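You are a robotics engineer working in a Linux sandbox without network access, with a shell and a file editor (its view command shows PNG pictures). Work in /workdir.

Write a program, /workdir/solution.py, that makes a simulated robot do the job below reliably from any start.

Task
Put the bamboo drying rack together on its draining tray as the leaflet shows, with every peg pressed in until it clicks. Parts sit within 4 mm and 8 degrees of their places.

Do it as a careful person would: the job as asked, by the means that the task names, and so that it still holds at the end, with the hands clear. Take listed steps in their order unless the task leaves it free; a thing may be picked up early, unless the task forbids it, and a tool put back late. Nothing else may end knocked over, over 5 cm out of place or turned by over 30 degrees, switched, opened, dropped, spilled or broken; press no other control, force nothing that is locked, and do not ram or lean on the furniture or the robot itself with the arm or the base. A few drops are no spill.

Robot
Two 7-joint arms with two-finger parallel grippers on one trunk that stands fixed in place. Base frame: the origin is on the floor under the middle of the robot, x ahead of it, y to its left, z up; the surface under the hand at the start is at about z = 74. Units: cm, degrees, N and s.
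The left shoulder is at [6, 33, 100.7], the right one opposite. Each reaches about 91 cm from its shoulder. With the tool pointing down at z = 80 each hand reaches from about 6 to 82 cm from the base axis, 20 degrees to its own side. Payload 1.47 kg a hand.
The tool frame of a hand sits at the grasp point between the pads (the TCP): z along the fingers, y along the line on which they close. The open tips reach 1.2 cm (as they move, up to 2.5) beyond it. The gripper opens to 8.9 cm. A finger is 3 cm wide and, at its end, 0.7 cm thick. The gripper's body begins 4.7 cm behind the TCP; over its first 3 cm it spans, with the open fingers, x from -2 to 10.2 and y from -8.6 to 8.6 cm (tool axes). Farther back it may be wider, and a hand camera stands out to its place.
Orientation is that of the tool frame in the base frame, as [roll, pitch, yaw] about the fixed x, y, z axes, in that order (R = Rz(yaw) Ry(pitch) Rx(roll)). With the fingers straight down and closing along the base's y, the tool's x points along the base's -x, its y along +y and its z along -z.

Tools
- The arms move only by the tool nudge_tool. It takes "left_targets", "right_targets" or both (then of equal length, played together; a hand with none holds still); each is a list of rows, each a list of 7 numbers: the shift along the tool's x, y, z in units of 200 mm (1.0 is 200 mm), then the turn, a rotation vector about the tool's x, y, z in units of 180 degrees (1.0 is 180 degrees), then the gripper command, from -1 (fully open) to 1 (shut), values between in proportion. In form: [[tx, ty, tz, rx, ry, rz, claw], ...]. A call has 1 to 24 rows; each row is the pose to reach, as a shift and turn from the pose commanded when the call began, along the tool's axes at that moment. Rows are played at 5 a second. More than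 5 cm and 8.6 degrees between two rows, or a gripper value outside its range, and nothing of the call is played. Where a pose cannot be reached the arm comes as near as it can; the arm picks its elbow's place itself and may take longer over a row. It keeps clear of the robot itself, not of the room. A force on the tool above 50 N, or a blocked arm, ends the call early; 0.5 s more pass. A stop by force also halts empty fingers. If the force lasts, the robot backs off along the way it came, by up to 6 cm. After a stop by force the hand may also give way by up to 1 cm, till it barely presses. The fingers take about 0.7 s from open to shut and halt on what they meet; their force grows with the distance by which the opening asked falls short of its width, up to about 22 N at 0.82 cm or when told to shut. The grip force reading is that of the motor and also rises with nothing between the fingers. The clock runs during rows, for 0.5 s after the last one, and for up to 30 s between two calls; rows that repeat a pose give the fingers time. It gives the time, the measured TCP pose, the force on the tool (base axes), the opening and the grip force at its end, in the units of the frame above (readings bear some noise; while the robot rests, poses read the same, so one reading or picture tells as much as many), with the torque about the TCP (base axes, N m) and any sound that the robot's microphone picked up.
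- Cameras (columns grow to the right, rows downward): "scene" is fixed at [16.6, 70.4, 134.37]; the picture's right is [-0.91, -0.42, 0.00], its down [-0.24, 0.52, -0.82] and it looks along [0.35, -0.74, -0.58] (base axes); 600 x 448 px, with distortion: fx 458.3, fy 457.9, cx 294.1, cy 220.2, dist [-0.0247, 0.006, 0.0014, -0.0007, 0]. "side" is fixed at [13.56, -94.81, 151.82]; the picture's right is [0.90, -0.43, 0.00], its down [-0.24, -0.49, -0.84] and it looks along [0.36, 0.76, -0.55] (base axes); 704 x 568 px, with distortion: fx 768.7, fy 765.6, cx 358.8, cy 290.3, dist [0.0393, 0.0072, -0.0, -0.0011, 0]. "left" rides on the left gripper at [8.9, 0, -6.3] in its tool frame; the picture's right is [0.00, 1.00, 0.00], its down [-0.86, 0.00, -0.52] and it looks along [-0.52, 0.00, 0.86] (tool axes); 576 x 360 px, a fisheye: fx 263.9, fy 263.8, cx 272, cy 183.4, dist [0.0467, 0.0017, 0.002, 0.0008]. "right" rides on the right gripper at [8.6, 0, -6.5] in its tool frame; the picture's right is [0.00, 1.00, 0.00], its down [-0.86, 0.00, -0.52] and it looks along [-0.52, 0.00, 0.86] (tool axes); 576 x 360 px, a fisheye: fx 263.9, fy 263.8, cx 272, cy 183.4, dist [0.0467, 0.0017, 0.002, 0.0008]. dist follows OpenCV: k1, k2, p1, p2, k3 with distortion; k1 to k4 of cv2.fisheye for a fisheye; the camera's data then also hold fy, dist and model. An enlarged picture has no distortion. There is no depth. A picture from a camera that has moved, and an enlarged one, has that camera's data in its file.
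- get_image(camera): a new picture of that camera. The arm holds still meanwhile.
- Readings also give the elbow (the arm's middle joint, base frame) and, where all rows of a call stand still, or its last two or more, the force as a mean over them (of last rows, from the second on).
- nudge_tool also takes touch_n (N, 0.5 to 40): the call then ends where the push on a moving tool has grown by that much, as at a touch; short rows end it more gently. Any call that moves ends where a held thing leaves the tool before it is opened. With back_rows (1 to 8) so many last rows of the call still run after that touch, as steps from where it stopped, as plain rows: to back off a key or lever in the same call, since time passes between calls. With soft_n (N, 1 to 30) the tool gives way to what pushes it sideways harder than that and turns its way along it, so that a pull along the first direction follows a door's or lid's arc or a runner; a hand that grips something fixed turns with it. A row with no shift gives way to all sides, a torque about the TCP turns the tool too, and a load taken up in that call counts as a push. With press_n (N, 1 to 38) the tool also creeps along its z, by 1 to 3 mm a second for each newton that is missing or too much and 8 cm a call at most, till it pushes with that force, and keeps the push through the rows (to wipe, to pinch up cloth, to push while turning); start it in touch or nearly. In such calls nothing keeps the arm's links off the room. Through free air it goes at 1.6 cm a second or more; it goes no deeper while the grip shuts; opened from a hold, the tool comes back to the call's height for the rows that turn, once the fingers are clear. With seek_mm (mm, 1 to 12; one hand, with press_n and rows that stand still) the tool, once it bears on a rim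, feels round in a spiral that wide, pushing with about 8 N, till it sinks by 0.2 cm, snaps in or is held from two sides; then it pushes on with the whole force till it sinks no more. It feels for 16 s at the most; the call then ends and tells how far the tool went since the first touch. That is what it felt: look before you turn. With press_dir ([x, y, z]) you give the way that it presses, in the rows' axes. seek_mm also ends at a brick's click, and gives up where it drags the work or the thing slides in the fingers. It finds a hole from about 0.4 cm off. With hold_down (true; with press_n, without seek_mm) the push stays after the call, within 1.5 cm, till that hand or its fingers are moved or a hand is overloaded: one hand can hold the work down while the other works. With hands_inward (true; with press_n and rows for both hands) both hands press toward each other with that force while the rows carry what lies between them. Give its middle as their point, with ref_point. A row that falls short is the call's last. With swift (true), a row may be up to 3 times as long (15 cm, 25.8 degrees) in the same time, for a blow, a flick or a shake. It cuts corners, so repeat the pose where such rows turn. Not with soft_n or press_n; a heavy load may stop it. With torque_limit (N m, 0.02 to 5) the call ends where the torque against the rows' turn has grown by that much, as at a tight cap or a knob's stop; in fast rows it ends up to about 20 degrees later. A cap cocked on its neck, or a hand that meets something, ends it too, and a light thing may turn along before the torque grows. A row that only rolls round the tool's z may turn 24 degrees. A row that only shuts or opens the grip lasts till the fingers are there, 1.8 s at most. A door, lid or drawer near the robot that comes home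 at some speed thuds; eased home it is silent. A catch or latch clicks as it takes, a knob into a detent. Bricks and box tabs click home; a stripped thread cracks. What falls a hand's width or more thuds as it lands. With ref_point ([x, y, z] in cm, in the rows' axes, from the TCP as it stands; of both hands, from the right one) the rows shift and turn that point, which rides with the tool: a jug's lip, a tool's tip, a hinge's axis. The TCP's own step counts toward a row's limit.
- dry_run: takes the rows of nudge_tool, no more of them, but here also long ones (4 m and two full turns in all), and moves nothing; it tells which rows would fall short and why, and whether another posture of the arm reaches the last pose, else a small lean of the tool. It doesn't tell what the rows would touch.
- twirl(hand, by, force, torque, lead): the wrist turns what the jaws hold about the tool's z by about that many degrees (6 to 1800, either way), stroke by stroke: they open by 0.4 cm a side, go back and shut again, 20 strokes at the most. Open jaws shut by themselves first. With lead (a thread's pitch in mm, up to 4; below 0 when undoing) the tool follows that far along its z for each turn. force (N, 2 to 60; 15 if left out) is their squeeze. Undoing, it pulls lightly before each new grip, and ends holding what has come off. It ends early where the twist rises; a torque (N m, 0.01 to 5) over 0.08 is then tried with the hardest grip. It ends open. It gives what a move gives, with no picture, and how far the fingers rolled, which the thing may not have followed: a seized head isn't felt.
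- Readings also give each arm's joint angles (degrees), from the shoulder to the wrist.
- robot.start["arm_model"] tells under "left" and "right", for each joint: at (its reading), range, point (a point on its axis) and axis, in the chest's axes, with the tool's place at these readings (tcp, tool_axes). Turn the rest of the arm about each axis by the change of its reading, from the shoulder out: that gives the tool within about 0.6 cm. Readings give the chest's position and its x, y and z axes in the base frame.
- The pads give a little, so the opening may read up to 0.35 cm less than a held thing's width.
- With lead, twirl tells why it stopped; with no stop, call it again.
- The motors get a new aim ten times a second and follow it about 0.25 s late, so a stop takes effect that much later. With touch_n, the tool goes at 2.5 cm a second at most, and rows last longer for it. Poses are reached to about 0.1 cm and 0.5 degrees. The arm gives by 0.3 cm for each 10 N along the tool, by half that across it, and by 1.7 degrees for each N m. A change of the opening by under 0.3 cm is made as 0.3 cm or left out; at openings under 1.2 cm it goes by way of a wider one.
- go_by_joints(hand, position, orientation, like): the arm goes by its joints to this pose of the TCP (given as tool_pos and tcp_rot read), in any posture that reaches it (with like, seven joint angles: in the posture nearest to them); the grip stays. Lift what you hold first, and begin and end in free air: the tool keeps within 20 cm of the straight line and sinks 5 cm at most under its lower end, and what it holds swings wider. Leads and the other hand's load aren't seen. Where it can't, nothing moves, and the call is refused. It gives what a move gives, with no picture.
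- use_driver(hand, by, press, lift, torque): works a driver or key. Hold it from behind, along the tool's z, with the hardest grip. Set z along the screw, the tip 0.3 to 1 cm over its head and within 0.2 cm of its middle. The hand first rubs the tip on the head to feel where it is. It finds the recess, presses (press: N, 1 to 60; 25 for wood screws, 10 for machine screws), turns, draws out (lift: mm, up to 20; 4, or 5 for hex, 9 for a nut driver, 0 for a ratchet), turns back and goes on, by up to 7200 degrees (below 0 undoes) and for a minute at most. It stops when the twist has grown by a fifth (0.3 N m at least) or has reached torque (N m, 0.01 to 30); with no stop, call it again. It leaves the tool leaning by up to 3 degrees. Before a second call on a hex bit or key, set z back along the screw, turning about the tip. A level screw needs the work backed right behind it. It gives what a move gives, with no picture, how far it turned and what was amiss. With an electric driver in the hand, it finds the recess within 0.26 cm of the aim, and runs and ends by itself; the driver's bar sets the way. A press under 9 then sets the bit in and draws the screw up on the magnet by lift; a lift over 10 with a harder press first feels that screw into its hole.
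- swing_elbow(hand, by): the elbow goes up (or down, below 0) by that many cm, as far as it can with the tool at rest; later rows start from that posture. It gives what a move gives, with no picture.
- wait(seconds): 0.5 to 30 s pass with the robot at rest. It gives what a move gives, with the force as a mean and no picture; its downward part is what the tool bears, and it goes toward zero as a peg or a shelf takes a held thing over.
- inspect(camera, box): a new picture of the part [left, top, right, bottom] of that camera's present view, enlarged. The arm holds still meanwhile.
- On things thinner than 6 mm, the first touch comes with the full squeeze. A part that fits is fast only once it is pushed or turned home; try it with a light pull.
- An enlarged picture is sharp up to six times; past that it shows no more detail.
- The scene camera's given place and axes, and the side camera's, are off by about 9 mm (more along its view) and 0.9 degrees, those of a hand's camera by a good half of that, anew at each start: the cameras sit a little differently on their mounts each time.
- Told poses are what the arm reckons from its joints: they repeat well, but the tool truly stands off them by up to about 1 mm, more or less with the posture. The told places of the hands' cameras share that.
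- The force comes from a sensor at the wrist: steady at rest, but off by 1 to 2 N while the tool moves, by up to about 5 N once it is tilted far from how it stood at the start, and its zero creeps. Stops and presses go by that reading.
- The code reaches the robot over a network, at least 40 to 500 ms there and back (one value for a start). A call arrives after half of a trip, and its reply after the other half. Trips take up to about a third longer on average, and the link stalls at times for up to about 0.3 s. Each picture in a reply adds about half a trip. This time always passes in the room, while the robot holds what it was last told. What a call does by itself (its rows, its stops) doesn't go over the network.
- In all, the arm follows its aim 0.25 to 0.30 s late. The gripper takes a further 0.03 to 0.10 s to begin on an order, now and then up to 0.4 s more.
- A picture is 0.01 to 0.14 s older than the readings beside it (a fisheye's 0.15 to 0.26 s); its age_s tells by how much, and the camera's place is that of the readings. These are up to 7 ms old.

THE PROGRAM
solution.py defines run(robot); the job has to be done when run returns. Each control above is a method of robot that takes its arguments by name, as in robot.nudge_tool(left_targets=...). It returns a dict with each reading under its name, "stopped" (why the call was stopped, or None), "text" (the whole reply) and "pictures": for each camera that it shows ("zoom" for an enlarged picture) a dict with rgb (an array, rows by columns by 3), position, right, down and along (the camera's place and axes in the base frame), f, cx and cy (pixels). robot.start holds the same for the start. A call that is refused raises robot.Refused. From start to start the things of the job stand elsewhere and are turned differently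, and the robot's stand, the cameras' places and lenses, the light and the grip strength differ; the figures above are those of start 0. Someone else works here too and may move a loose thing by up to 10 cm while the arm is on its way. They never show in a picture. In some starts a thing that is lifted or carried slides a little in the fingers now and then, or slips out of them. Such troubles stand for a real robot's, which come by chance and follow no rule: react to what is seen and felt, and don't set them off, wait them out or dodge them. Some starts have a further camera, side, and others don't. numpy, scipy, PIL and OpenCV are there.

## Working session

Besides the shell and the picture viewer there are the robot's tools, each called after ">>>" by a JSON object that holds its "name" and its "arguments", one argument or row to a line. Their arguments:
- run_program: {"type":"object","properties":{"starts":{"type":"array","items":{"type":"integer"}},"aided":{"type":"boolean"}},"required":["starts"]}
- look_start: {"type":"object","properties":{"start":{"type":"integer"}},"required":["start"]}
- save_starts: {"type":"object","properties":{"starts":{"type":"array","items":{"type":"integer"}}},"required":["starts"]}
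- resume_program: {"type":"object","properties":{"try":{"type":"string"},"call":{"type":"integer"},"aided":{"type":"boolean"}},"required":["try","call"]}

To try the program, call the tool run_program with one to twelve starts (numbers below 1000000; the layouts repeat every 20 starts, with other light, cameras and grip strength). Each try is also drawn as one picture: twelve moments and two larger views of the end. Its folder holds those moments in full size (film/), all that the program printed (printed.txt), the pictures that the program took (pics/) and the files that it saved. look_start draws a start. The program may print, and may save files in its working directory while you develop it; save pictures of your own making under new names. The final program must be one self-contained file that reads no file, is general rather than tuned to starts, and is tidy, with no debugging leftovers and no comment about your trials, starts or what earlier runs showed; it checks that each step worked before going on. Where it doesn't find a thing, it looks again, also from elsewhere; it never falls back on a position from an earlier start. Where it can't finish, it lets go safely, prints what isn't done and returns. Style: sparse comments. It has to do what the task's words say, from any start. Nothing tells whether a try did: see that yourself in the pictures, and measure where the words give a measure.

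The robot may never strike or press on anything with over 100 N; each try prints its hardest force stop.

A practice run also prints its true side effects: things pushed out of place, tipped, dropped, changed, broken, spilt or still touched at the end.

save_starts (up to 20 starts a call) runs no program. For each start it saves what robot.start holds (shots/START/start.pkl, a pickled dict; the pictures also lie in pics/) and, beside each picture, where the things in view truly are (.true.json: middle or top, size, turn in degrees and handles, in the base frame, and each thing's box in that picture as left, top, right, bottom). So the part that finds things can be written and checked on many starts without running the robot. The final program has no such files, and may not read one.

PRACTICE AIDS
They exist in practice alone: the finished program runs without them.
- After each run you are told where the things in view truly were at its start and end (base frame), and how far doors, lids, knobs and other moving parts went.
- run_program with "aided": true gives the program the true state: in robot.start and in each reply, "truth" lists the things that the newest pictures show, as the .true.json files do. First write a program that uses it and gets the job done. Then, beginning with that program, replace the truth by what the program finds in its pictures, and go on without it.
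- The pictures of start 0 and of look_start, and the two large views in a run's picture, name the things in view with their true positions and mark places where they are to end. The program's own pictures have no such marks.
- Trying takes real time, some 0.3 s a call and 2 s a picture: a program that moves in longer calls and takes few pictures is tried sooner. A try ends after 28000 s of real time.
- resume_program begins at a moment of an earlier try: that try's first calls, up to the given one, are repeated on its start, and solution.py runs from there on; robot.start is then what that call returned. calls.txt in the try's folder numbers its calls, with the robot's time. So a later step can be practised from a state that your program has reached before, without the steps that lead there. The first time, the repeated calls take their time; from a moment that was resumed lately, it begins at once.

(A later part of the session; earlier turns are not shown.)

```bash
cd /workdir; cat dev/a_geom.py dev/b_shapes.py
```

```text
"""Assembles the bamboo drying rack: rails, slats, shelf, pegs, cup. Units: cm, degrees, N."""
import itertools

import cv2
import numpy as np
from scipy.spatial.transform import Rotation

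UP = np.array([0.0, 0.0, 1.0])
DOWN_TOOL = np.diag([-1.0, 1.0, -1.0, 1.0])


class Trouble(Exception):
    """A step that did not work out and may be tried anew."""


def unit(v):
    v = np.asarray(v, float)
    return v / np.maximum(np.linalg.norm(v, axis=-1, keepdims=True), 1e-9)


def frame(position=(0, 0, 0), rotvec=(0, 0, 0)):
    T = np.eye(4)
    T[:3, :3] = cv2.Rodrigues(np.radians(np.asarray(rotvec, float)))[0]
    T[:3, 3] = position
    return T


def flat(x, y, z, yaw=0.0):
    return frame((x, y, z), (0, 0, yaw))


def inv(T):
    out = np.eye(4)
    out[:3, :3] = T[:3, :3].T
    out[:3, 3] = -T[:3, :3].T @ T[:3, 3]
    return out


def apply(T, points):
    return np.asarray(points, float) @ T[:3, :3].T + T[:3, 3]


def shifted(T, by):
    out = T.copy()
    out[:3, 3] += by
    return out


def raised(T, dz):
    return shifted(T, UP * dz)


def rotvec_of(T):
    return Rotation.from_matrix(T[:3, :3]).as_rotvec(degrees=True)


def yaw_of(T):
    return np.degrees(np.arctan2(T[1, 0], T[0, 0]))


def wrap(angle):
    return (angle + 180) % 360 - 180


def angle_between(a, b):
    return np.degrees(np.arccos(np.clip(unit(a) @ unit(b), -1, 1)))


def swing(a, b):
    """Rotation vector of the shortest turn from direction a to direction b."""
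    return unit(np.cross(a, b)) * angle_between(a, b)


def gap(A, B):
    return np.linalg.norm(A[:3, 3] - B[:3, 3]), np.linalg.norm(rotvec_of(inv(A) @ B))


# ---------------------------------------------------------------- the kit

TABLE = 74.0
SHINE, COOL, WHITE, HUE = range(4)  # the picture channels in which an edge shows best
FLOOR = 0.4  # the tray's floor above the table
RAIL_Y = 6.0
NOTCH_X = (-10.6, -6.2, -1.8, 2.6)
SHELF_X = 8.8
HOLE_X = 3.0
PEG_R, PEG_LENGTH, TENON = 0.64, 8.5, 1.0
CUP_R, CUP_LENGTH = 2.2, 10.0


def box(x, y, z):
    return np.array([sorted(x), sorted(y), sorted(z)], float).T


def box_points(boxes, step):
    """Points all over the faces of the boxes."""
    out = []
    for lo, hi in boxes:
        axes = [np.linspace(a, b, int(np.ceil((b - a) / step)) + 1) for a, b in zip(lo, hi)]
        grid = np.stack(np.meshgrid(*axes, indexing="ij"), -1).reshape(-1, 3)
        out.append(grid[((grid == lo) | (grid == hi)).any(1)])
    return np.vstack(out)


def line_edge(a, b, out, normal, channel=SHINE, step=0.5):
    """Samples of a face's edge: point, tangent, way out of the face, the face's normal, channel."""
    a, b = np.array(a, float), np.array(b, float)
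    length = np.linalg.norm(b - a)
    along = np.linspace(0.2, length - 0.2, max(4, int(length / step)))
    return [[*(a + unit(b - a) * t), *unit(b - a), *out, *normal, channel] for t in along]


def ring_edge(x, z, radius, outward, normal_z, channel=SHINE):
    angles = np.linspace(0, 2 * np.pi, int(8 + 12 * radius), endpoint=False)
    return [[x + radius * c, radius * s, z, -s, c, 0, outward * c, outward * s, 0, 0, 0, normal_z, channel]
            for c, s in zip(np.cos(angles), np.sin(angles))]


class Shape:
    """Boxes for hiding and clearance, points well inside, and edges to match in pictures."""
    round = False

    def finish(self, boxes, core, edges, step=0.6):
        self.boxes = np.array(boxes)
        self.core = np.array(core, float)
        self.edges = np.array(edges, float)
        self.skin = box_points(self.boxes, step)

    def outline(self, pose, eye):
        """Edges of the faces that look up and at the eye, in the shape's own frame."""
        e = self.edges
        lit = e[:, 9:12] @ pose[2, :3] > 0.6
        facing = (unit(apply(inv(pose), eye) - e[:, :3]) * e[:, 9:12]).sum(1) > 0.15
        return e[lit & facing]


class Bar(Shape):
    """A bar along x, with notches (middle, width) cut into its top or, at a depth below 0, its underside."""

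    def __init__(self, name, size, notches, depth, holes=(), hole_radius=0.0):
        self.name, self.size = name, np.array(size)
        hx, hy, hz = self.size / 2
        s = np.sign(depth)
        cuts = [-hx] + [x + k * w / 2 for x, w in notches for k in (-1, 1)] + [hx]
        floor = s * hz - depth
        boxes = [box((-hx, hx), (-hy, hy), (-s * hz, floor))]
        edges = []
        for k in (-1, 1):
            edges += line_edge((-hx, k * hy, -s * hz), (hx, k * hy, -s * hz), (0, k, 0), (0, 0, -s))
            edges += line_edge((-hx, k * hy, -s * hz), (hx, k * hy, -s * hz), (0, 0, -s), (0, k, 0))
            edges += line_edge((k * hx, -hy, -s * hz), (k * hx, hy, -s * hz), (k, 0, 0), (0, 0, -s), step=0.25)
            for j in (-1, 1):
                edges += line_edge((j * hx, k * hy, -hz), (j * hx, k * hy, hz), (j, 0, 0), (0, k, 0), step=0.25)
        for i, (a, b) in enumerate(zip(cuts, cuts[1:])):
            z = floor if i % 2 else s * hz
            for k in (-1, 1):
                edges += line_edge((a, k * hy, z), (b, k * hy, z), (0, k, 0), (0, 0, s))
                edges += line_edge((a, k * hy, z), (b, k * hy, z), (0, 0, s), (0, k, 0))
            if i % 2 == 0:
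                boxes.append(box((a, b), (-hy, hy), (floor, z)))
                for x, k in ((a, -1), (b, 1)):
                    x -= k * (0.05 if abs(x) < hx and depth > 0 else 0)  # chamfer
                    edges += line_edge((x, -hy, z), (x, hy, z), (k, 0, 0), (0, 0, s))
                    if depth > 0 and abs(x) < hx:
                        for j in (-1, 1):
                            edges += line_edge((x, j * hy, floor), (x, j * hy, z), (k, 0, 0), (0, j, 0))
        for x in holes:
            for k in (-1, 1):
                edges += ring_edge(x, k * hz, hole_radius, -1, k)
        along = np.array([0, 0.9, -0.9, 0.5, -0.5, 0.7, -0.7, 0.2, -0.2]) * hx
        across = [0] if hy < 2 else [hy - 1, 1 - hy]
        core = [(x, y, -depth / 2) for x in along for y in across if hy < 2 or abs(x) > 3]
        self.finish(boxes, core, edges)
        self.rests = [frame((0, 0, hz))]
        self.spills = [frame((0, 0, hy), (90, 0, 0)), frame((0, 0, hy), (-90, 0, 0)), frame((0, 0, hz), (180, 0, 0))]
        self.period = 360 if depth > 0 else 180


class Rod(Shape):
    """A round thing along z. Its outline is given in a frame whose x points at the eye."""
    round = True

    def __init__(self, name, radius, length, tenon):
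        self.name, self.radius, self.tenon = name, radius, tenon
        self.size = np.array([2 * radius, 2 * radius, length])
        h = length / 2
        boxes = [box((-radius * a, radius * a), (-radius * b, radius * b), (tenon - h, h))
                 for a, b in ((0.95, 0.4), (0.4, 0.95), (0.72, 0.72))]
        edges, core = [], [(0, 0, z * h) for z in (0.3, 0.8, -0.4, 0.55, -0.1)]
        if tenon:
            boxes.append(box((-0.3, 0.3), (-0.3, 0.3), (-h, tenon - h)))
            for k in (-1, 1):
                edges += line_edge((0, k * radius, tenon - h), (0, k * radius, h - 0.3), (0, k, 0), 0 * UP, HUE, 0.3)
        else:
            edges = ring_edge(0, h, radius, 1, 1, WHITE) + ring_edge(0, h, radius - 0.3, -1, 1, WHITE)
            core = [(0, 0, h)] + [((radius - 0.2) * np.cos(a), (radius - 0.2) * np.sin(a), h) for a in range(5)]
        self.finish(boxes, core, edges)
        self.rests = [frame((0, 0, h))]
        self.spills = [frame((0, 0, radius), (0, 90, 0))]
        self.period = 360

    def outline(self, pose, eye):
        if not self.tenon:
            return self.edges
        eye = apply(inv(pose), eye)
        h, r = self.size[2] / 2, self.radius
        edges = [self.edges] if np.hypot(*eye[:2]) > 3 * r else []
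        ends = [(self.tenon - h, -1)]
        if pose[2, 2] > 0.6 and angle_between(eye - UP * h, UP) < 45:
            edges.append(ring_edge(0, h - 0.05, r - 0.04, 1, 1))
        else:
            ends.append((h - 0.05, 1))
        angles = np.radians(np.linspace(105, 255, 11))
        for z, sign in ends:
            radial = np.c_[np.cos(angles), np.sin(angles), 0 * angles] * (np.sign(sign * (eye[2] - z)) or 1)
            points, tangent = radial * r + UP * z, np.cross(UP, radial)
            out = unit(np.cross(tangent, points - eye))
            out *= np.sign((out * (radial + sign * UP)).sum(1))[:, None]
            edges.append(np.c_[points, tangent, out, 0 * out, np.full(len(out), HUE)])
        return np.vstack(edges)


class Leaflet(Shape):
    """The card that stands behind the tray, from the middle of its lower edge, with y up its face."""
    name = "leaflet"

    def __init__(self, half=21.0, height=30.0):
        self.size = np.array([2 * half, height, 1.0])
        edges = line_edge((-half, 0, 0), (half, 0, 0), (0, -1, 0), UP, WHITE, 1.0)
        for k in (-1, 1):
            edges += line_edge((k * half, 0, 0), (k * half, 10, 0), (k, 0, 0), UP, WHITE)
        self.finish([box((-half, half), (0, height), (-1, 0))], [], edges, 2.0)

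    def outline(self, pose, eye):
        return self.edges


class Tray(Shape):
    """The tray, from the middle of its underside, with x along the rails."""
    name = "tray"

    def __init__(self, hx=14.036, hy=9.518, rim=1.40, wall=1.52, inner=0.796, outer=1.107, end=13.126, bead=0.175):
        self.size, self.bead = np.array([28.0, 19.0, rim]), bead
        boxes = [box((-13.8, 13.8), (-9.3, 9.3), (0, FLOOR))]
        edges = []
        x, y, z = hx - bead, hy - bead, rim - bead
        for k in (-1, 1):
            boxes += [box((-13, 13), (k * 9.25, k * 9.45), (0, z)), box((k * 13.75, k * 13.95), (-8.5, 8.5), (0, z))]
            edges += line_edge((-12.6, k * y, z), (12.6, k * y, z), (0, k, 0), UP, COOL)
            edges += line_edge((k * x, -8.1, z), (k * x, 8.1, z), (k, 0, 0), UP, COOL)
            for c in (-RAIL_Y, RAIL_Y):
                boxes.append(box((k * end, k * 13.5), (c - outer, c + outer), (0, wall)))
                edges += line_edge((k * end, c - 0.7, wall), (k * end, c + 0.7, wall), (-k, 0, 0), UP, WHITE)
                for j in (-1, 1):
                    boxes.append(box((k * 11, k * end), (c + j * inner, c + j * outer), (0, wall)))
                    for d, out in ((inner, -j), (outer, j)):
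                        edges += line_edge((k * 11.1, c + j * d, wall), (k * 12.9, c + j * d, wall),
                                           (0, out, 0), UP, WHITE, step=0.3)
        core = [(x, y, FLOOR) for x in (0, 12.3, -12.3, 6, -6) for y in (0, 8, -8)]
        self.finish(boxes, core, edges)
        self.rests = [np.eye(4)]
        self.period = 180

    def outline(self, pose, eye):
        e = self.edges.copy()
        ray = unit(e[:, :3] - apply(inv(pose), eye))
        away = (ray * e[:, 6:9]).sum(1)
        rim = e[:, 12] == COOL
        side = unit(np.cross(e[:, 3:6], ray))
        side *= np.sign((side * (e[:, 6:9] + UP)).sum(1))[:, None]
        e[rim, :3] += self.bead * side[rim]
        return e[np.where(rim, away > -0.15, away < -0.08)]


TRAY = Tray()
RAIL = Bar("rail", (26, 1.4, 3.2), [(x, 1.92) for x in NOTCH_X] + [(SHELF_X, 5.76)], 1.0)
SLAT = Bar("slat", (17, 1.8, 2.0), [(-RAIL_Y, 1.56), (RAIL_Y, 1.56)], -0.4, (-HOLE_X, HOLE_X), 0.43)
SHELF = Bar("shelf", (17, 5.6, 1.6), [(-RAIL_Y, 1.56), (RAIL_Y, 1.56)], -0.4, (0,), 2.32)
PEG = Rod("peg", PEG_R, PEG_LENGTH, TENON)
CUP = Rod("cup", CUP_R, CUP_LENGTH, 0)
LEAFLET = Leaflet()
BLOCK = Bar("peg block", (18.5, 9.5, 1.9), [], 0.1)


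class Thing:
    def __init__(self, shape, pose):
        self.shape, self.pose = shape, pose
        self.placed = False
        self.seen = None
        self.offset = None  # its pose in the tool's frame while it is held

    @property
    def place(self):
        return self.pose[:3, 3]


def tip_reach(width):
    """How far the fingertips stand beyond the TCP; they swing on links 5.5 cm long."""
    return np.sqrt(5.5 ** 2 - ((width - 2) / 2) ** 2) - 3.02


def finger_boxes(width):
    e, w = tip_reach(width), width / 2
    out = []
    for k in (-1, 1):
        out += [box((-1.55, 1.55), (k * w, k * (w + 0.7)), (e - 4.0, e)),
                box((-1.0, 1.0), (k * w, k * (w + 1.35)), (e - 4.0, e - 0.7)),
                box((-1.3, 1.3), (k * w, k * (w + 2.0)), (e - 5.4, e - 4.0)),
                box((-1.5, 1.5), (k * min(w + 0.3, 1.5), k * (w + 3.4)), (-7.0, e - 5.4))]
    return np.array(out)


BODY_BOXES = np.array([box((-2.3, 2.3), (-6.2, 6.2), (-7.7, -4.7)), box((-5.8, 3.8), (-5.2, 5.2), (-14, -7.7)),
                       box((-5, 5), (-5, 5), (-30, -14)), box((6.5, 11), (-2.2, 2.2), (-9.8, -4.9)),
                       box((3, 8), (-1, 1), (-13, -7.7))])


def hand_boxes(width):
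    """The whole hand, with a margin round its body."""
    return np.vstack([finger_boxes(width), BODY_BOXES + [[-0.6], [0.6]]])
```

```bash
cd /workdir; cat dev/c_vision.py
```

```text
# ---------------------------------------------------------------- seeing

def sample(image, uv):
    pts = np.ascontiguousarray(uv.reshape(-1, 2), np.float32)
    pad = -len(pts) % 1024
    grid = np.vstack([pts, np.zeros((pad, 2), np.float32)]).reshape(-1, 1024, 2)
    if not len(grid):
        return np.zeros(uv.shape[:-1] + image.shape[2:], np.float32)
    values = cv2.remap(image, grid, None, cv2.INTER_LINEAR, borderMode=cv2.BORDER_REPLICATE)
    return values.reshape(-1, *image.shape[2:])[:len(pts)].reshape(uv.shape[:-1] + image.shape[2:])


def hidden(eye, points, pose, boxes, grow):
    """Which points lie behind one of the boxes, seen from the eye."""
    back = inv(pose)
    origin = apply(back, eye)
    ray = apply(back, points) - origin
    ray = np.where(np.abs(ray) < 1e-9, 1e-9, ray)[:, None]
    a, b = (boxes[:, 0] - grow - origin) / ray, (boxes[:, 1] + grow - origin) / ray
    enter, leave = np.minimum(a, b).max(2), np.maximum(a, b).min(2)
    return ((enter < leave) & (enter < 1) & (leave > 0)).any(1)


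class Camera:
    """What is learnt about one hand's camera: how it sits on its mount, and the table's colour in it."""

    def __init__(self):
        self.error = np.eye(4)
        self.table = None


class View:
    def __init__(self, picture, camera, tool, width):
        self.camera, self.tool, self.lens = camera, tool, picture
        u, _, vt = np.linalg.svd(np.c_[picture["right"], picture["down"], picture["along"]])
        self.told = frame(picture["position"])
        self.told[:3, :3] = u @ vt
        self.slack = np.eye(4)
        self.fingers = finger_boxes(width)
        r, g, b = np.moveaxis(cv2.GaussianBlur(np.asarray(picture["rgb"], np.float32), (0, 0), 0.7), 2, 0)
        self.tint = np.dstack([np.log((r + 12) / (b + 12)), np.log((g + 12) / (b + 12)), np.maximum(r, b)])
        self.channels = np.dstack([r + g - 1.3 * b, 2 * (b - r), 1.5 * b, 200 * self.tint[..., 1]])
        h, w = r.shape
        x, y = np.meshgrid(np.arange(w), np.arange(h))
        usable = (x > 3) & (y > 3) & (x < w - 4) & (y < h - 4)
        usable &= np.hypot(x - picture["cx"], y - picture["cy"]) < 1.1 * picture["f"]
        self.usable = usable.astype(np.float32)
        self.mask_fingers()

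    def mask_fingers(self):
        self.clear = self.usable.copy()
        for one in self.fingers:
            uv = self.project(apply(self.tool, box_points([one + [[-0.2], [0.2]]], 1.0)))
            cv2.fillConvexPoly(self.clear, cv2.convexHull(uv.astype(np.int32)), 0)

    @property
    def pose(self):
        return self.told @ self.camera.error @ self.slack

    @property
    def eye(self):
        return self.pose[:3, 3]

    def project(self, points):
        pose, lens = self.pose, self.lens
        d = (points - pose[:3, 3]) @ pose[:3, :3]
        r = np.hypot(d[..., 0], d[..., 1]) + 1e-9
        angle = np.minimum(np.arctan2(r, d[..., 2]), 1.5)
        a2, k = angle * angle, lens["dist"]
        scale = angle * (1 + a2 * (k[0] + a2 * (k[1] + a2 * (k[2] + a2 * k[3])))) / r
        return np.stack([lens["cx"] + lens["f"] * scale * d[..., 0], lens["cy"] + lens["fy"] * scale * d[..., 1]], -1)

    def sees(self, points, own, others):
        seen = sample(self.usable, self.project(points)) > 0.99
        seen &= ~hidden(self.eye, points, self.tool, self.fingers, 0.08)
        for thing in [own] + [t for t in others if t is not own]:
            if thing is not None and not (thing is own and own.shape.round):
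                seen &= ~hidden(self.eye, points, thing.pose, thing.shape.boxes, -0.03)
        return seen

    def likeness(self, uv, shape):
        """From 0 to 1, how much these pixels have the shape's colour."""
        warm, hue, bright = np.moveaxis(sample(self.tint, uv), -1, 0)
        table_warm, table_hue = self.camera.table
        if shape is TRAY:
            return np.clip((table_warm - warm - 0.1) / 0.1, 0, 1) * (bright < 200)
        if shape is CUP:
            return np.clip((table_warm - warm - 0.04) / 0.08, 0, 1) * (bright > 60)
        return np.clip((hue - table_hue - 0.06) / 0.08, 0, 1) * (bright > 25)

    def learn_colours(self):
        x, y = np.meshgrid(np.arange(42, 80.0), np.arange(-25, 40.0))
        uv = self.project(np.stack([x, y, 0 * x + TABLE], -1))
        tint = sample(self.tint, uv)[sample(self.clear, uv) > 0.99]
        tint = tint[tint[:, 2] > 40]
        warm = tint[:, 0]
        # The table is the commonest of the warm colours; the tray is bluer, floor and bamboo are yellower.
        levels = np.arange(0.1, 0.7, 0.01)
        votes = [np.sum(np.abs(warm - v) < 0.04) for v in levels]
        return np.median(tint[np.abs(warm - levels[np.argmax(votes)]) < 0.05, :2], 0)


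def facing(poses, eye):
    """Poses of a round thing, turned about its axis so that x points at the eye."""
    out = poses.copy()
    z = poses[..., :3, 2]
    y = unit(np.cross(z, eye - poses[..., :3, 3]) + 1e-6)
    out[..., :3, 0], out[..., :3, 1] = np.cross(y, z), y
    return out


def edges_in(view, thing):
    """The thing's edges in the base frame: points, tangents, ways out, channels."""
    pose = facing(thing.pose, view.eye) if thing.shape.round else thing.pose
    e = thing.shape.outline(pose, view.eye)
    return apply(pose, e[:, :3]), e[:, 3:6] @ pose[:3, :3].T, e[:, 6:9] @ pose[:3, :3].T, e[:, 12].astype(int)


def match_edges(view, thing, others, reach):
    """For each visible edge point: the point, its normal in the picture, and how far off and how strong it is found."""
    points, tangents, outs, channel = edges_in(view, thing)
    seen = view.sees(points + 0.1 * outs, None, [t for t in others if t is not thing]) & view.sees(points, thing, others)
    points, tangents, outs, channel = points[seen], tangents[seen], outs[seen], channel[seen]
    uv = view.project(points)
    along = unit(view.project(points + 0.01 * tangents) - uv)
    normals = np.c_[along[:, 1], -along[:, 0]]
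    normals *= np.sign(((view.project(points + 0.01 * outs) - uv) * normals).sum(1))[:, None]
    steps = np.arange(-reach - 1.5, reach + 1.6, 0.5)
    line = uv[:, None] + steps[:, None] * normals[:, None]
    rows = np.arange(len(points))
    profile = sum(sample(view.channels, line + k * along[:, None])[rows, :, channel] for k in (-1, 0, 1)) / 3
    slope, steps = profile[:, :-4] - profile[:, 4:], steps[2:-2]
    inner = slope[:, 1:-1]
    peaks = np.where((inner >= slope[:, :-2]) & (inner >= slope[:, 2:]), inner, 0)
    best = (peaks * np.exp(-0.5 * (steps[1:-1] / reach) ** 2)).argmax(1) + 1
    a, b, c = slope[rows, best - 1], slope[rows, best], slope[rows, best + 1]
    offsets = steps[best] + 0.25 * np.clip((a - c) / np.minimum(a - 2 * b + c, -1e-6), -1, 1)
    return points, normals, offsets, np.clip((peaks[rows, best - 1] - 6) / 20, 0, 1)


def motion_rows(view, points, normals, origin, axes):
    """Pixels along the normals for each cm of shift along, and each degree of turn about, the axes."""
    uv = view.project(points)
    pull = np.stack([((view.project(points + 1e-3 * e) - uv) * normals).sum(1) * 1e3 for e in np.eye(3)], 1)
    return np.c_[pull @ axes, np.radians(np.cross(points - origin, pull) @ axes)]


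def motion(step, origin, axes):
    """The move that shifts along the axes and turns about them at the origin."""
    move = frame(rotvec=axes @ step[3:])
    move[:3, 3] = origin - move[:3, :3] @ origin + axes @ step[:3]
    return move


RESTING = np.array([1, 1, 0.03, 0.05, 0.05, 5])
LOOSE = np.array([1, 1, 1, 5, 5, 5])
PIXEL_NOISE = 0.8


def fit(views, things, others=(), sigma=RESTING, axes=np.eye(3), reaches=(4, 3, 2, 1.5), camera=None):
    """Moves the things as one, and with `camera` also that camera's mount, till their edges lie on those in the views."""
    others = list(things) + [t for t in others if t not in things]
    prior = np.r_[sigma, [1] * 6 + [0.03, 0.03, 0.03, 0.04, 0.04, 0.04] * len(views) if camera else []] ** -2.0
    moved = np.zeros(6)
    for reach in reaches:
        blocks, offsets, weights = [], [], []
        origin = things[0].place
        for (j, view), thing in itertools.product(enumerate(views), things):
            points, normals, off, weight = match_edges(view, thing, others, reach)
            rows = np.zeros((len(points), len(prior)))
            rows[:, :6] = motion_rows(view, points, normals, origin, axes)
            if camera:
                rows[:, 6:12] = -motion_rows(view, points, normals, view.eye, view.pose[:3, :3])
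                rows[:, 12 + 6 * j:18 + 6 * j] = rows[:, 6:12]
            blocks.append(rows), offsets.append(off), weights.append(weight)
        J, r, w = np.vstack(blocks), np.concatenate(offsets), np.concatenate(weights) / PIXEL_NOISE ** 2
        errors = [camera.error] + [view.slack for view in views] if camera else []
        state = np.concatenate([moved] + [np.r_[T[:3, 3], rotvec_of(T)] for T in errors])
        step = np.zeros(len(prior))
        for width in (1.0, 0.5, 0.3, 0.3):
            Jw = J.T * (w / (1 + ((r - J @ step) / (width * reach)) ** 2) ** 2)
            step = np.linalg.solve(Jw @ J + np.diag(prior), Jw @ r - prior * state)
        moved = moved + step[:6]
        move = motion(step[:6], origin, axes)
        for thing in things:
            thing.pose = move @ thing.pose
        for T, change in zip(errors, step[6:].reshape(-1, 2, 3)):
            T[:] = T @ frame(*change)


def support(views, thing, others=()):
    """How well the pictures bear a thing out: the share of its edges found in place, and their number."""
    found = total = 0
    for view in views:
        points, _, offsets, weights = match_edges(view, thing, others, 2)
        slack = np.maximum(1.2, 0.07 * view.lens["f"] / np.linalg.norm(points - view.eye, axis=1))
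        found += np.sum(np.minimum(2 * weights, 1) * (np.abs(offsets) < slack))
        total += len(points)
    return found / max(total, 1), total


def contrast(views, shape, poses, margin, others=None):
    """For many poses of like tilt at once: how much the inside stands out along the outline."""
    total, count = np.zeros(len(poses)), np.zeros(len(poses))
    for view in views:
        eye = view.eye
        turned = facing(poses, eye) if shape.round else poses
        middle = turned[len(poses) // 2]
        if others is None:
            e = shape.outline(middle, middle[:3, 3] + 25 * UP + 10 * middle[:3, 0] * shape.round)
        else:
            e = shape.outline(middle, eye)
            e = e[view.sees(apply(middle, e[:, :3]), Thing(shape, middle), others)]
        e = e[e[:, 12] == COOL] if shape is TRAY else e
        if not len(e):
            continue
        e = e[::max(1, len(e) // 60)]
        inward = min(margin, 0.15) if shape is CUP else margin
        values, ok = [], True
        for local in (e[:, :3] - inward * e[:, 6:9], e[:, :3] + margin * e[:, 6:9]):
            uv = view.project(np.einsum("kij,nj->kni", turned[:, :3, :3], local) + turned[:, None, :3, 3])
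            values.append(sample(view.channels, uv)[:, np.arange(len(e)), e[:, 12].astype(int)])
            ok = ok & (sample(view.clear if others is None else view.usable, uv) > 0.99)
        total += (np.tanh((values[0] - values[1]) / 45) * ok).sum(1)
        count += ok.sum(1)
    return total / (count + 15)


def colour_share(views, shape, points):
    """For each point: how far it has the shape's colour in the views that show it, and whether any does."""
    values = []
    for view in views:
        uv = view.project(points)
        values.append(np.where(sample(view.clear, uv) > 0.99, view.likeness(uv, shape), 2))
    values = np.sort(values + [np.full(points.shape[:-1], 2)], 0)
    shown = (values < 2).sum(0)
    # Of three views or more, one may have something else in front.
    return np.minimum(np.where(shown > 2, values[1], values[0]), 1), shown > 0


def pose_grid(rest, spots, yaws):
    turns = np.array([flat(0, 0, 0, yaw) @ rest for yaw in yaws])
    poses = np.tile(turns, (len(spots), 1, 1))
    poses[:, :3, 3] += np.repeat(spots, len(yaws), 0)
    return poses


def search(views, shape, rest, area, count, level=TABLE):
    """Likely poses, best first, of a shape that rests in this way within the area (x0, x1, y0, y1)."""
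    upright = shape.round and rest[2, 2] > 0.9
    step = 1.0 if shape is TRAY else 0.25 if upright else 0.5
    x, y = np.meshgrid(np.arange(area[0], area[1], step), np.arange(area[2], area[3], step))
    spots = np.c_[x.ravel(), y.ravel(), np.full(x.size, level)]
    tilted = rest[2, 2] < 0.9
    yaws = [0] if upright else np.arange(0, 360 if tilted else shape.period, 3)
    middle = apply(rest, shape.core[0] * [0, 0, 1])
    ring = np.array([(np.cos(a), np.sin(a), 0) for a in np.arange(0, 6.2, np.pi / 8)])
    reach = {SHELF: 3.5, TRAY: 7.0}.get(shape, 0)
    share, shown = colour_share(views, shape, spots[:, None] + middle + reach * ring[:8 if reach else 1])
    spots = spots[((share > 0.3) & shown).any(1)]
    if shape is not TRAY:  # the floor has the bamboo's colour, but all over
        share, shown = colour_share(views, shape, spots[:, None] + middle + (reach + 2.5) * ring)
        spots = spots[((share < 0.3) | ~shown).sum(1) > 3]
    poses = pose_grid(rest, spots, yaws)
    misses = np.zeros(len(poses))
    for i, point in enumerate(shape.core):
        share, shown = colour_share(views, shape, poses[:, :3, :3] @ point + poses[:, :3, 3])
        misses += np.where(shown, 1 - share, 0.3)
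        keep = misses < 0.9 + 0.15 * i
        poses, misses = poses[keep], misses[keep]
    margin = 0.7 if shape is TRAY else 0.35
    scores = np.concatenate([[]] + [contrast(views, shape, poses[i:i + 4000], margin)
                                    for i in range(0, len(poses), 4000)])
    found = []
    while len(found) < count and len(poses) and scores.max() > 0.2:
        best = poses[scores.argmax()]
        found.append(best)
        apart = np.linalg.norm(poses[:, :2, 3] - best[:2, 3], axis=1) > 1.5
        if not upright:
            apart |= np.einsum("kij,ij->k", poses[:, :3, :3], best[:3, :3]) < 2.9
        poses, scores = poses[apart], scores[apart]
    return found


def slide_in(views, thing, others, spans, axes=np.eye(3), origin=None, margin=0.2):
    """Tries the thing on a grid of shifts and turns (span and step for each of six) and leaves it at the best."""
    ranges = [np.arange(-span, span + 1e-6, step) if span else [0] for span, step in spans]
    steps = np.array(list(itertools.product(*ranges)))
    origin = thing.place if origin is None else origin
    turns = Rotation.from_rotvec(steps[:, 3:] @ axes.T, degrees=True).as_matrix()
    poses = np.tile(np.eye(4), (len(steps), 1, 1))
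    poses[:, :3, :3] = turns @ thing.pose[:3, :3]
    poses[:, :3, 3] = turns @ (thing.place - origin) + origin + steps[:, :3] @ axes.T
    scores = contrast(views, thing.shape, poses, margin, [t for t in others if t is not thing])
    scores -= 0.02 * np.sum((steps / [max(span, 1e-6) for span, _ in spans]) ** 2, 1)
    thing.pose = poses[scores.argmax()]
```

```bash
cd /workdir; cat dev/d_arm.py dev/e_plan.py
```

```text
# ---------------------------------------------------------------- moving

OPEN = 8.87
TWIST_LIMIT = 158


class Arm:
    def __init__(self, robot, side):
        self.robot, self.side = robot, side
        self.sign = 1 if side == "left" else -1
        start = robot.start
        model = start["arm_model"][side]
        points = np.array(model["point"])
        self.shoulder = points[1] @ np.array(start["chest axes"]) + start["chest position"]
        self.span = np.linalg.norm(points[3] - points[1]) + np.linalg.norm(points[4] - points[3])
        wrist = (points[5] - model["tcp"]) @ np.array(model["tool_axes"]).T
        self.wrist_back, self.wrist_aside = -wrist[2], np.hypot(*wrist[:2])
        self.camera = Camera()
        self.clicked = False
        self.read(start)
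        self.aim, self.settled, self.opening = self.pose, 1, OPEN
        self.mount = inv(self.pose) @ View(start["pictures"][side], self.camera, self.pose, self.width).told

    def read(self, reply):
        self.pose = frame(reply[self.side + "_tool_pos"])
        self.pose[:3, :3] = Rotation.from_euler("xyz", reply[self.side + "_tcp_rot"], degrees=True).as_matrix()
        self.joints = np.array(reply[self.side + "_joint angles"])
        self.width = reply[self.side + "_width"]
        self.force = np.array(reply[self.side + "_ft_force"])
        self.clicked |= any(word in str(reply.get("heard")) for word in ("snap", "click"))

    def reach(self, tool):
        """How much of the arm's stretch is left at this pose, and about how far its last joint is turned."""
        x, y, z = apply(inv(tool), self.shoulder)
        spare = self.span - np.hypot(np.hypot(x, y) - self.wrist_aside, z + self.wrist_back)
        return spare, np.degrees(np.arctan2(-y, -x))

    def path(self, start, goal, twist, stride):
        """Straight steps to the goal, rolling the way round that the wrist allows."""
        lean = swing(start[:3, 2], goal[:3, 2])
        leant = frame(rotvec=lean) @ start
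        leant[:3, 3] = goal[:3, 3]
        roll = rotvec_of(inv(leant) @ goal)[2]
        wanted = twist + wrap(self.reach(leant)[1] - twist) - self.reach(goal)[1]
        roll += 360 * round((wanted - roll) / 360)
        shift = goal[:3, 3] - start[:3, 3]
        n = int(np.ceil(max(1, np.linalg.norm(shift) / stride, np.hypot(np.linalg.norm(lean), roll) / 8)))
        steps = []
        for t in np.arange(1, n + 1) / n:
            steps.append(frame(rotvec=lean * t) @ start @ frame(rotvec=(0, 0, roll * t)))
            steps[-1][:3, 3] = start[:3, 3] + shift * t
        return steps

    def route(self, goals, stride=4.0):
        twist = self.reach(self.aim)[1]
        twist += 360 * round((self.sign * self.joints[6] - twist) / 360)
        steps = [self.aim]
        for goal in goals:
            steps += self.path(steps[-1], goal, twist, stride)
            twist = self.reach(goal)[1]
        return steps[1:]

    def play(self, steps, **options):
        changes = [inv(self.aim) @ step for step in steps]
        rows = [[*d[:3, 3] / 20, *rotvec_of(d) / 180, 1 - 2 * self.opening / OPEN] for d in changes]
        reply = self.robot.nudge_tool(**{self.side + "_targets": np.array(rows).tolist()}, **options)
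        self.read(reply)
        distance, angle = gap(self.pose, steps[-1])
        if reply["stopped"] or "press_n" in options or distance > 0.4 or angle > 1.5:
            self.aim, self.settled = self.pose, 0
        else:
            self.aim = steps[-1]
        return reply

    def move(self, *goals, stride=4.0, **options):
        """Goes through the goals; tells whether it got there without a stop."""
        steps = self.route(goals, stride) + [goals[-1]]
        for part in np.array_split(steps, np.ceil(len(steps) / 24)):
            if self.play(part, **options)["stopped"]:
                return False
        # Rows count from the commanded pose, which after a stop is known only through the readings.
        self.settled += 1
        miss = inv(self.aim) @ self.pose
        self.aim = self.aim @ frame(miss[:3, 3] / self.settled, rotvec_of(miss) / self.settled)
        distance, angle = gap(self.pose, goals[-1])
        return distance < 0.6 and angle < 2.5

    def grip(self, opening):
        self.opening = opening
        self.play([self.aim] * 2)

    def look(self):
        picture = self.robot.get_image(camera=self.side)["pictures"][self.side]
        return View(picture, self.camera, self.pose, self.width)

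    def facing_down_at(self, eye, target, heading):
        """The tool pose that puts the camera at `eye`, looking at the target."""
        camera = flat(*eye, heading) @ DOWN_TOOL
        camera[:3, :3] = camera[:3, :3] @ self.mount[:3, :3]
        camera[:3, :3] = frame(rotvec=swing(camera[:3, 2], np.subtract(target, eye)))[:3, :3] @ camera[:3, :3]
        return camera @ inv(self.mount)

    def park(self):
        """Takes the hand out of the way and brings the elbow back up if it has wandered."""
        home = flat(38, 42 * self.sign, TABLE + 32, 90 * self.sign) @ DOWN_TOOL
        self.move(raised(self.aim, max(0, TABLE + 24 - self.aim[2, 3])), home)
        if abs(self.joints[2]) > 35:
            x, y, _ = home[:3, 3] - self.shoulder
            like = [-self.sign * np.degrees(np.arctan2(y, x)), -25, 0, 125, 0, 80, self.sign * self.reach(home)[1]]
            orientation = Rotation.from_matrix(home[:3, :3]).as_euler("xyz", degrees=True)
            try:
                self.read(self.robot.go_by_joints(hand=self.side, position=home[:3, 3].tolist(),
                                                  orientation=orientation.tolist(), like=np.array(like).tolist()))
                self.aim, self.settled = self.pose, 0
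            except self.robot.Refused:
                pass


# ---------------------------------------------------------------- planning

def distance_to(points, pose, boxes):
    """The least distance, up to 3 cm, from the points to the boxes; below 0 if one is inside."""
    local = apply(inv(pose), points)
    local = local[((local > boxes[:, 0].min(0) - 3) & (local < boxes[:, 1].max(0) + 3)).all(1)]
    least = 3.0
    for lo, hi in boxes:
        d = np.maximum(lo - local, local - hi)
        d = d[d.max(1) < least]
        if len(d):
            least = min(least, (np.linalg.norm(np.maximum(d, 0), axis=1) + np.minimum(d.max(1), 0)).min())
    return least


def lowest(pose, boxes):
    return (boxes * pose[2, :3]).min(1).sum(1).min() + pose[2, 3]


def skins(things):
    """Points on the things; those of the leaflet stand a little before it."""
    return np.vstack([apply(t.pose, t.shape.skin + 1.5 * UP * (t.shape is LEAFLET)) for t in things])


def clearance(points, tool, opening):
    boxes = hand_boxes(opening)
    return min(distance_to(points, tool, boxes), lowest(tool, boxes) - TABLE + 0.2)


class Grasp:
    """The tool's pose in a thing's frame, given by the middle between the fingertips."""

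    def __init__(self, tips, heading, lean, width, cost):
        self.tool = flat(*tips, heading) @ frame(rotvec=(0, lean, 0)) @ DOWN_TOOL @ frame((0, 0, -tip_reach(width)))
        self.width, self.cost = width, cost + (lean / 22) ** 2 + (lean < 0) * (lean / 12) ** 2


LEANS = (0, 10, 20, 28, 35, -10)  # above 0 the camera's side goes up


def grasps_of(shape):
    hx, hy, hz = shape.size / 2
    out = []
    for lean in LEANS:
        slant = np.sin(np.radians(lean))
        if shape.round:
            out.append(Grasp((-1.2 * slant, 0, hz - 2.7), 0, lean, 2 * hx, 0))
            continue
        z = -hz + (0.7 if shape is RAIL else 0.35) + 1.55 * abs(slant)
        shifts = (0, 1.5, 3, 5, 7, 9) if shape is RAIL else (0, 1.5, 3)
        for heading, x in itertools.product((0, 180), {k * x for x in shifts for k in (-1, 1)}):
            out.append(Grasp((x, 0, z), heading, lean, 2 * hy, (x / 4) ** 2))
        if shape is SHELF:  # one finger in the hole, one on the end: only to bring it nearer
            for heading, x in itertools.product((90, 270), (-5.1, 5.1)):
                out.append(Grasp((x, 0, z), heading, lean, 6.8, 8))
    return out


def variants(shape, pose, rolls):
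    """Poses that are as good as this one, or nearly, with their costs."""
    if shape.round:
        return [(pose @ flat(0, 0, 0, yaw), 0) for yaw in range(0, 360, 12)]
    return [(pose @ flat(0, 0, 0, yaw) @ frame(rotvec=(k * roll, 0, 0)), (3 * roll / max(rolls)) ** 2)
            for yaw in range(0, 360, shape.period) for roll in rolls for k in {1, -1 if roll else 1}]


def strain(arm, tools):
    """How awkward these poses are for the arm; infinite where it can't take them."""
    spare, twist = np.array([arm.reach(tool) for tool in tools]).T
    spare, twist = spare.min(), np.abs(twist).max()
    if spare < 0.8 or twist > TWIST_LIMIT:
        return np.inf
    return 0.3 * max(0, 5 - spare) ** 2 + (max(0, twist - 70) / 60) ** 2


def backed_off(tool, by):
    return tool @ frame((0, 0, -by))


def best_stance(arm, grasp, poses, points, limit):
    """The cheapest way, below the limit, to have the hand on a thing at one of these poses: cost, pose, opening."""
    ranked = []
    for pose, cost in poses:
        tool = pose @ grasp.tool
        ranked.append((cost + strain(arm, [tool, raised(tool, 6), backed_off(tool, 7)]), len(ranked), pose))
    best = None
    for cost, _, pose in sorted(ranked):
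        if cost >= limit:
            break
        tool = pose @ grasp.tool
        for spread, penalty in ((1.5, 0), (0.8, 0.7)):
            opening = grasp.width + spread
            # A rolled hand stays higher, so that its lower finger clears the table.
            rise = max(0, TABLE + 0.3 - lowest(tool, finger_boxes(opening)))
            room = min(clearance(points, backed_off(raised(tool, rise), back), opening) for back in (0, 3))
            total = cost + penalty + 4 * rise + 8 * max(0, 0.45 - room)
            if room > 0.08 and total < limit:
                best, limit = (total, raised(pose, rise), opening), total
            if room > 0.4:
                break
    return best


class Plan:
    def __init__(self, arm, thing, grasp, pick, place):
        self.arm, self.thing, self.grasp = arm, thing, grasp
        self.cost = grasp.cost + pick[0] + place[0]
        self.pick, self.pick_opening = pick[1:]
        self.place, self.place_opening = place[1:]


def plan_move(arms, thing, goal, things, limit=60):
    """The best hand and grasp to take the thing from where it is to the goal, or None."""
    points = skins([t for t in things if t is not thing])
    picks = variants(thing.shape, thing.pose, (0, 2, 4) if thing.shape is SHELF else (0, 4, 8, 12))
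    places = variants(thing.shape, goal, (0, 2.5, 5) if thing.shape is RAIL else (0, 1.5, 3))
    best = None
    for grasp, arm in itertools.product(sorted(grasps_of(thing.shape), key=lambda g: g.cost), arms):
        pick = best_stance(arm, grasp, picks, points, limit - grasp.cost)
        place = pick and best_stance(arm, grasp, places, points, limit - grasp.cost - pick[0])
        if place:
            best = Plan(arm, thing, grasp, pick, place)
            limit = best.cost
    return best
```

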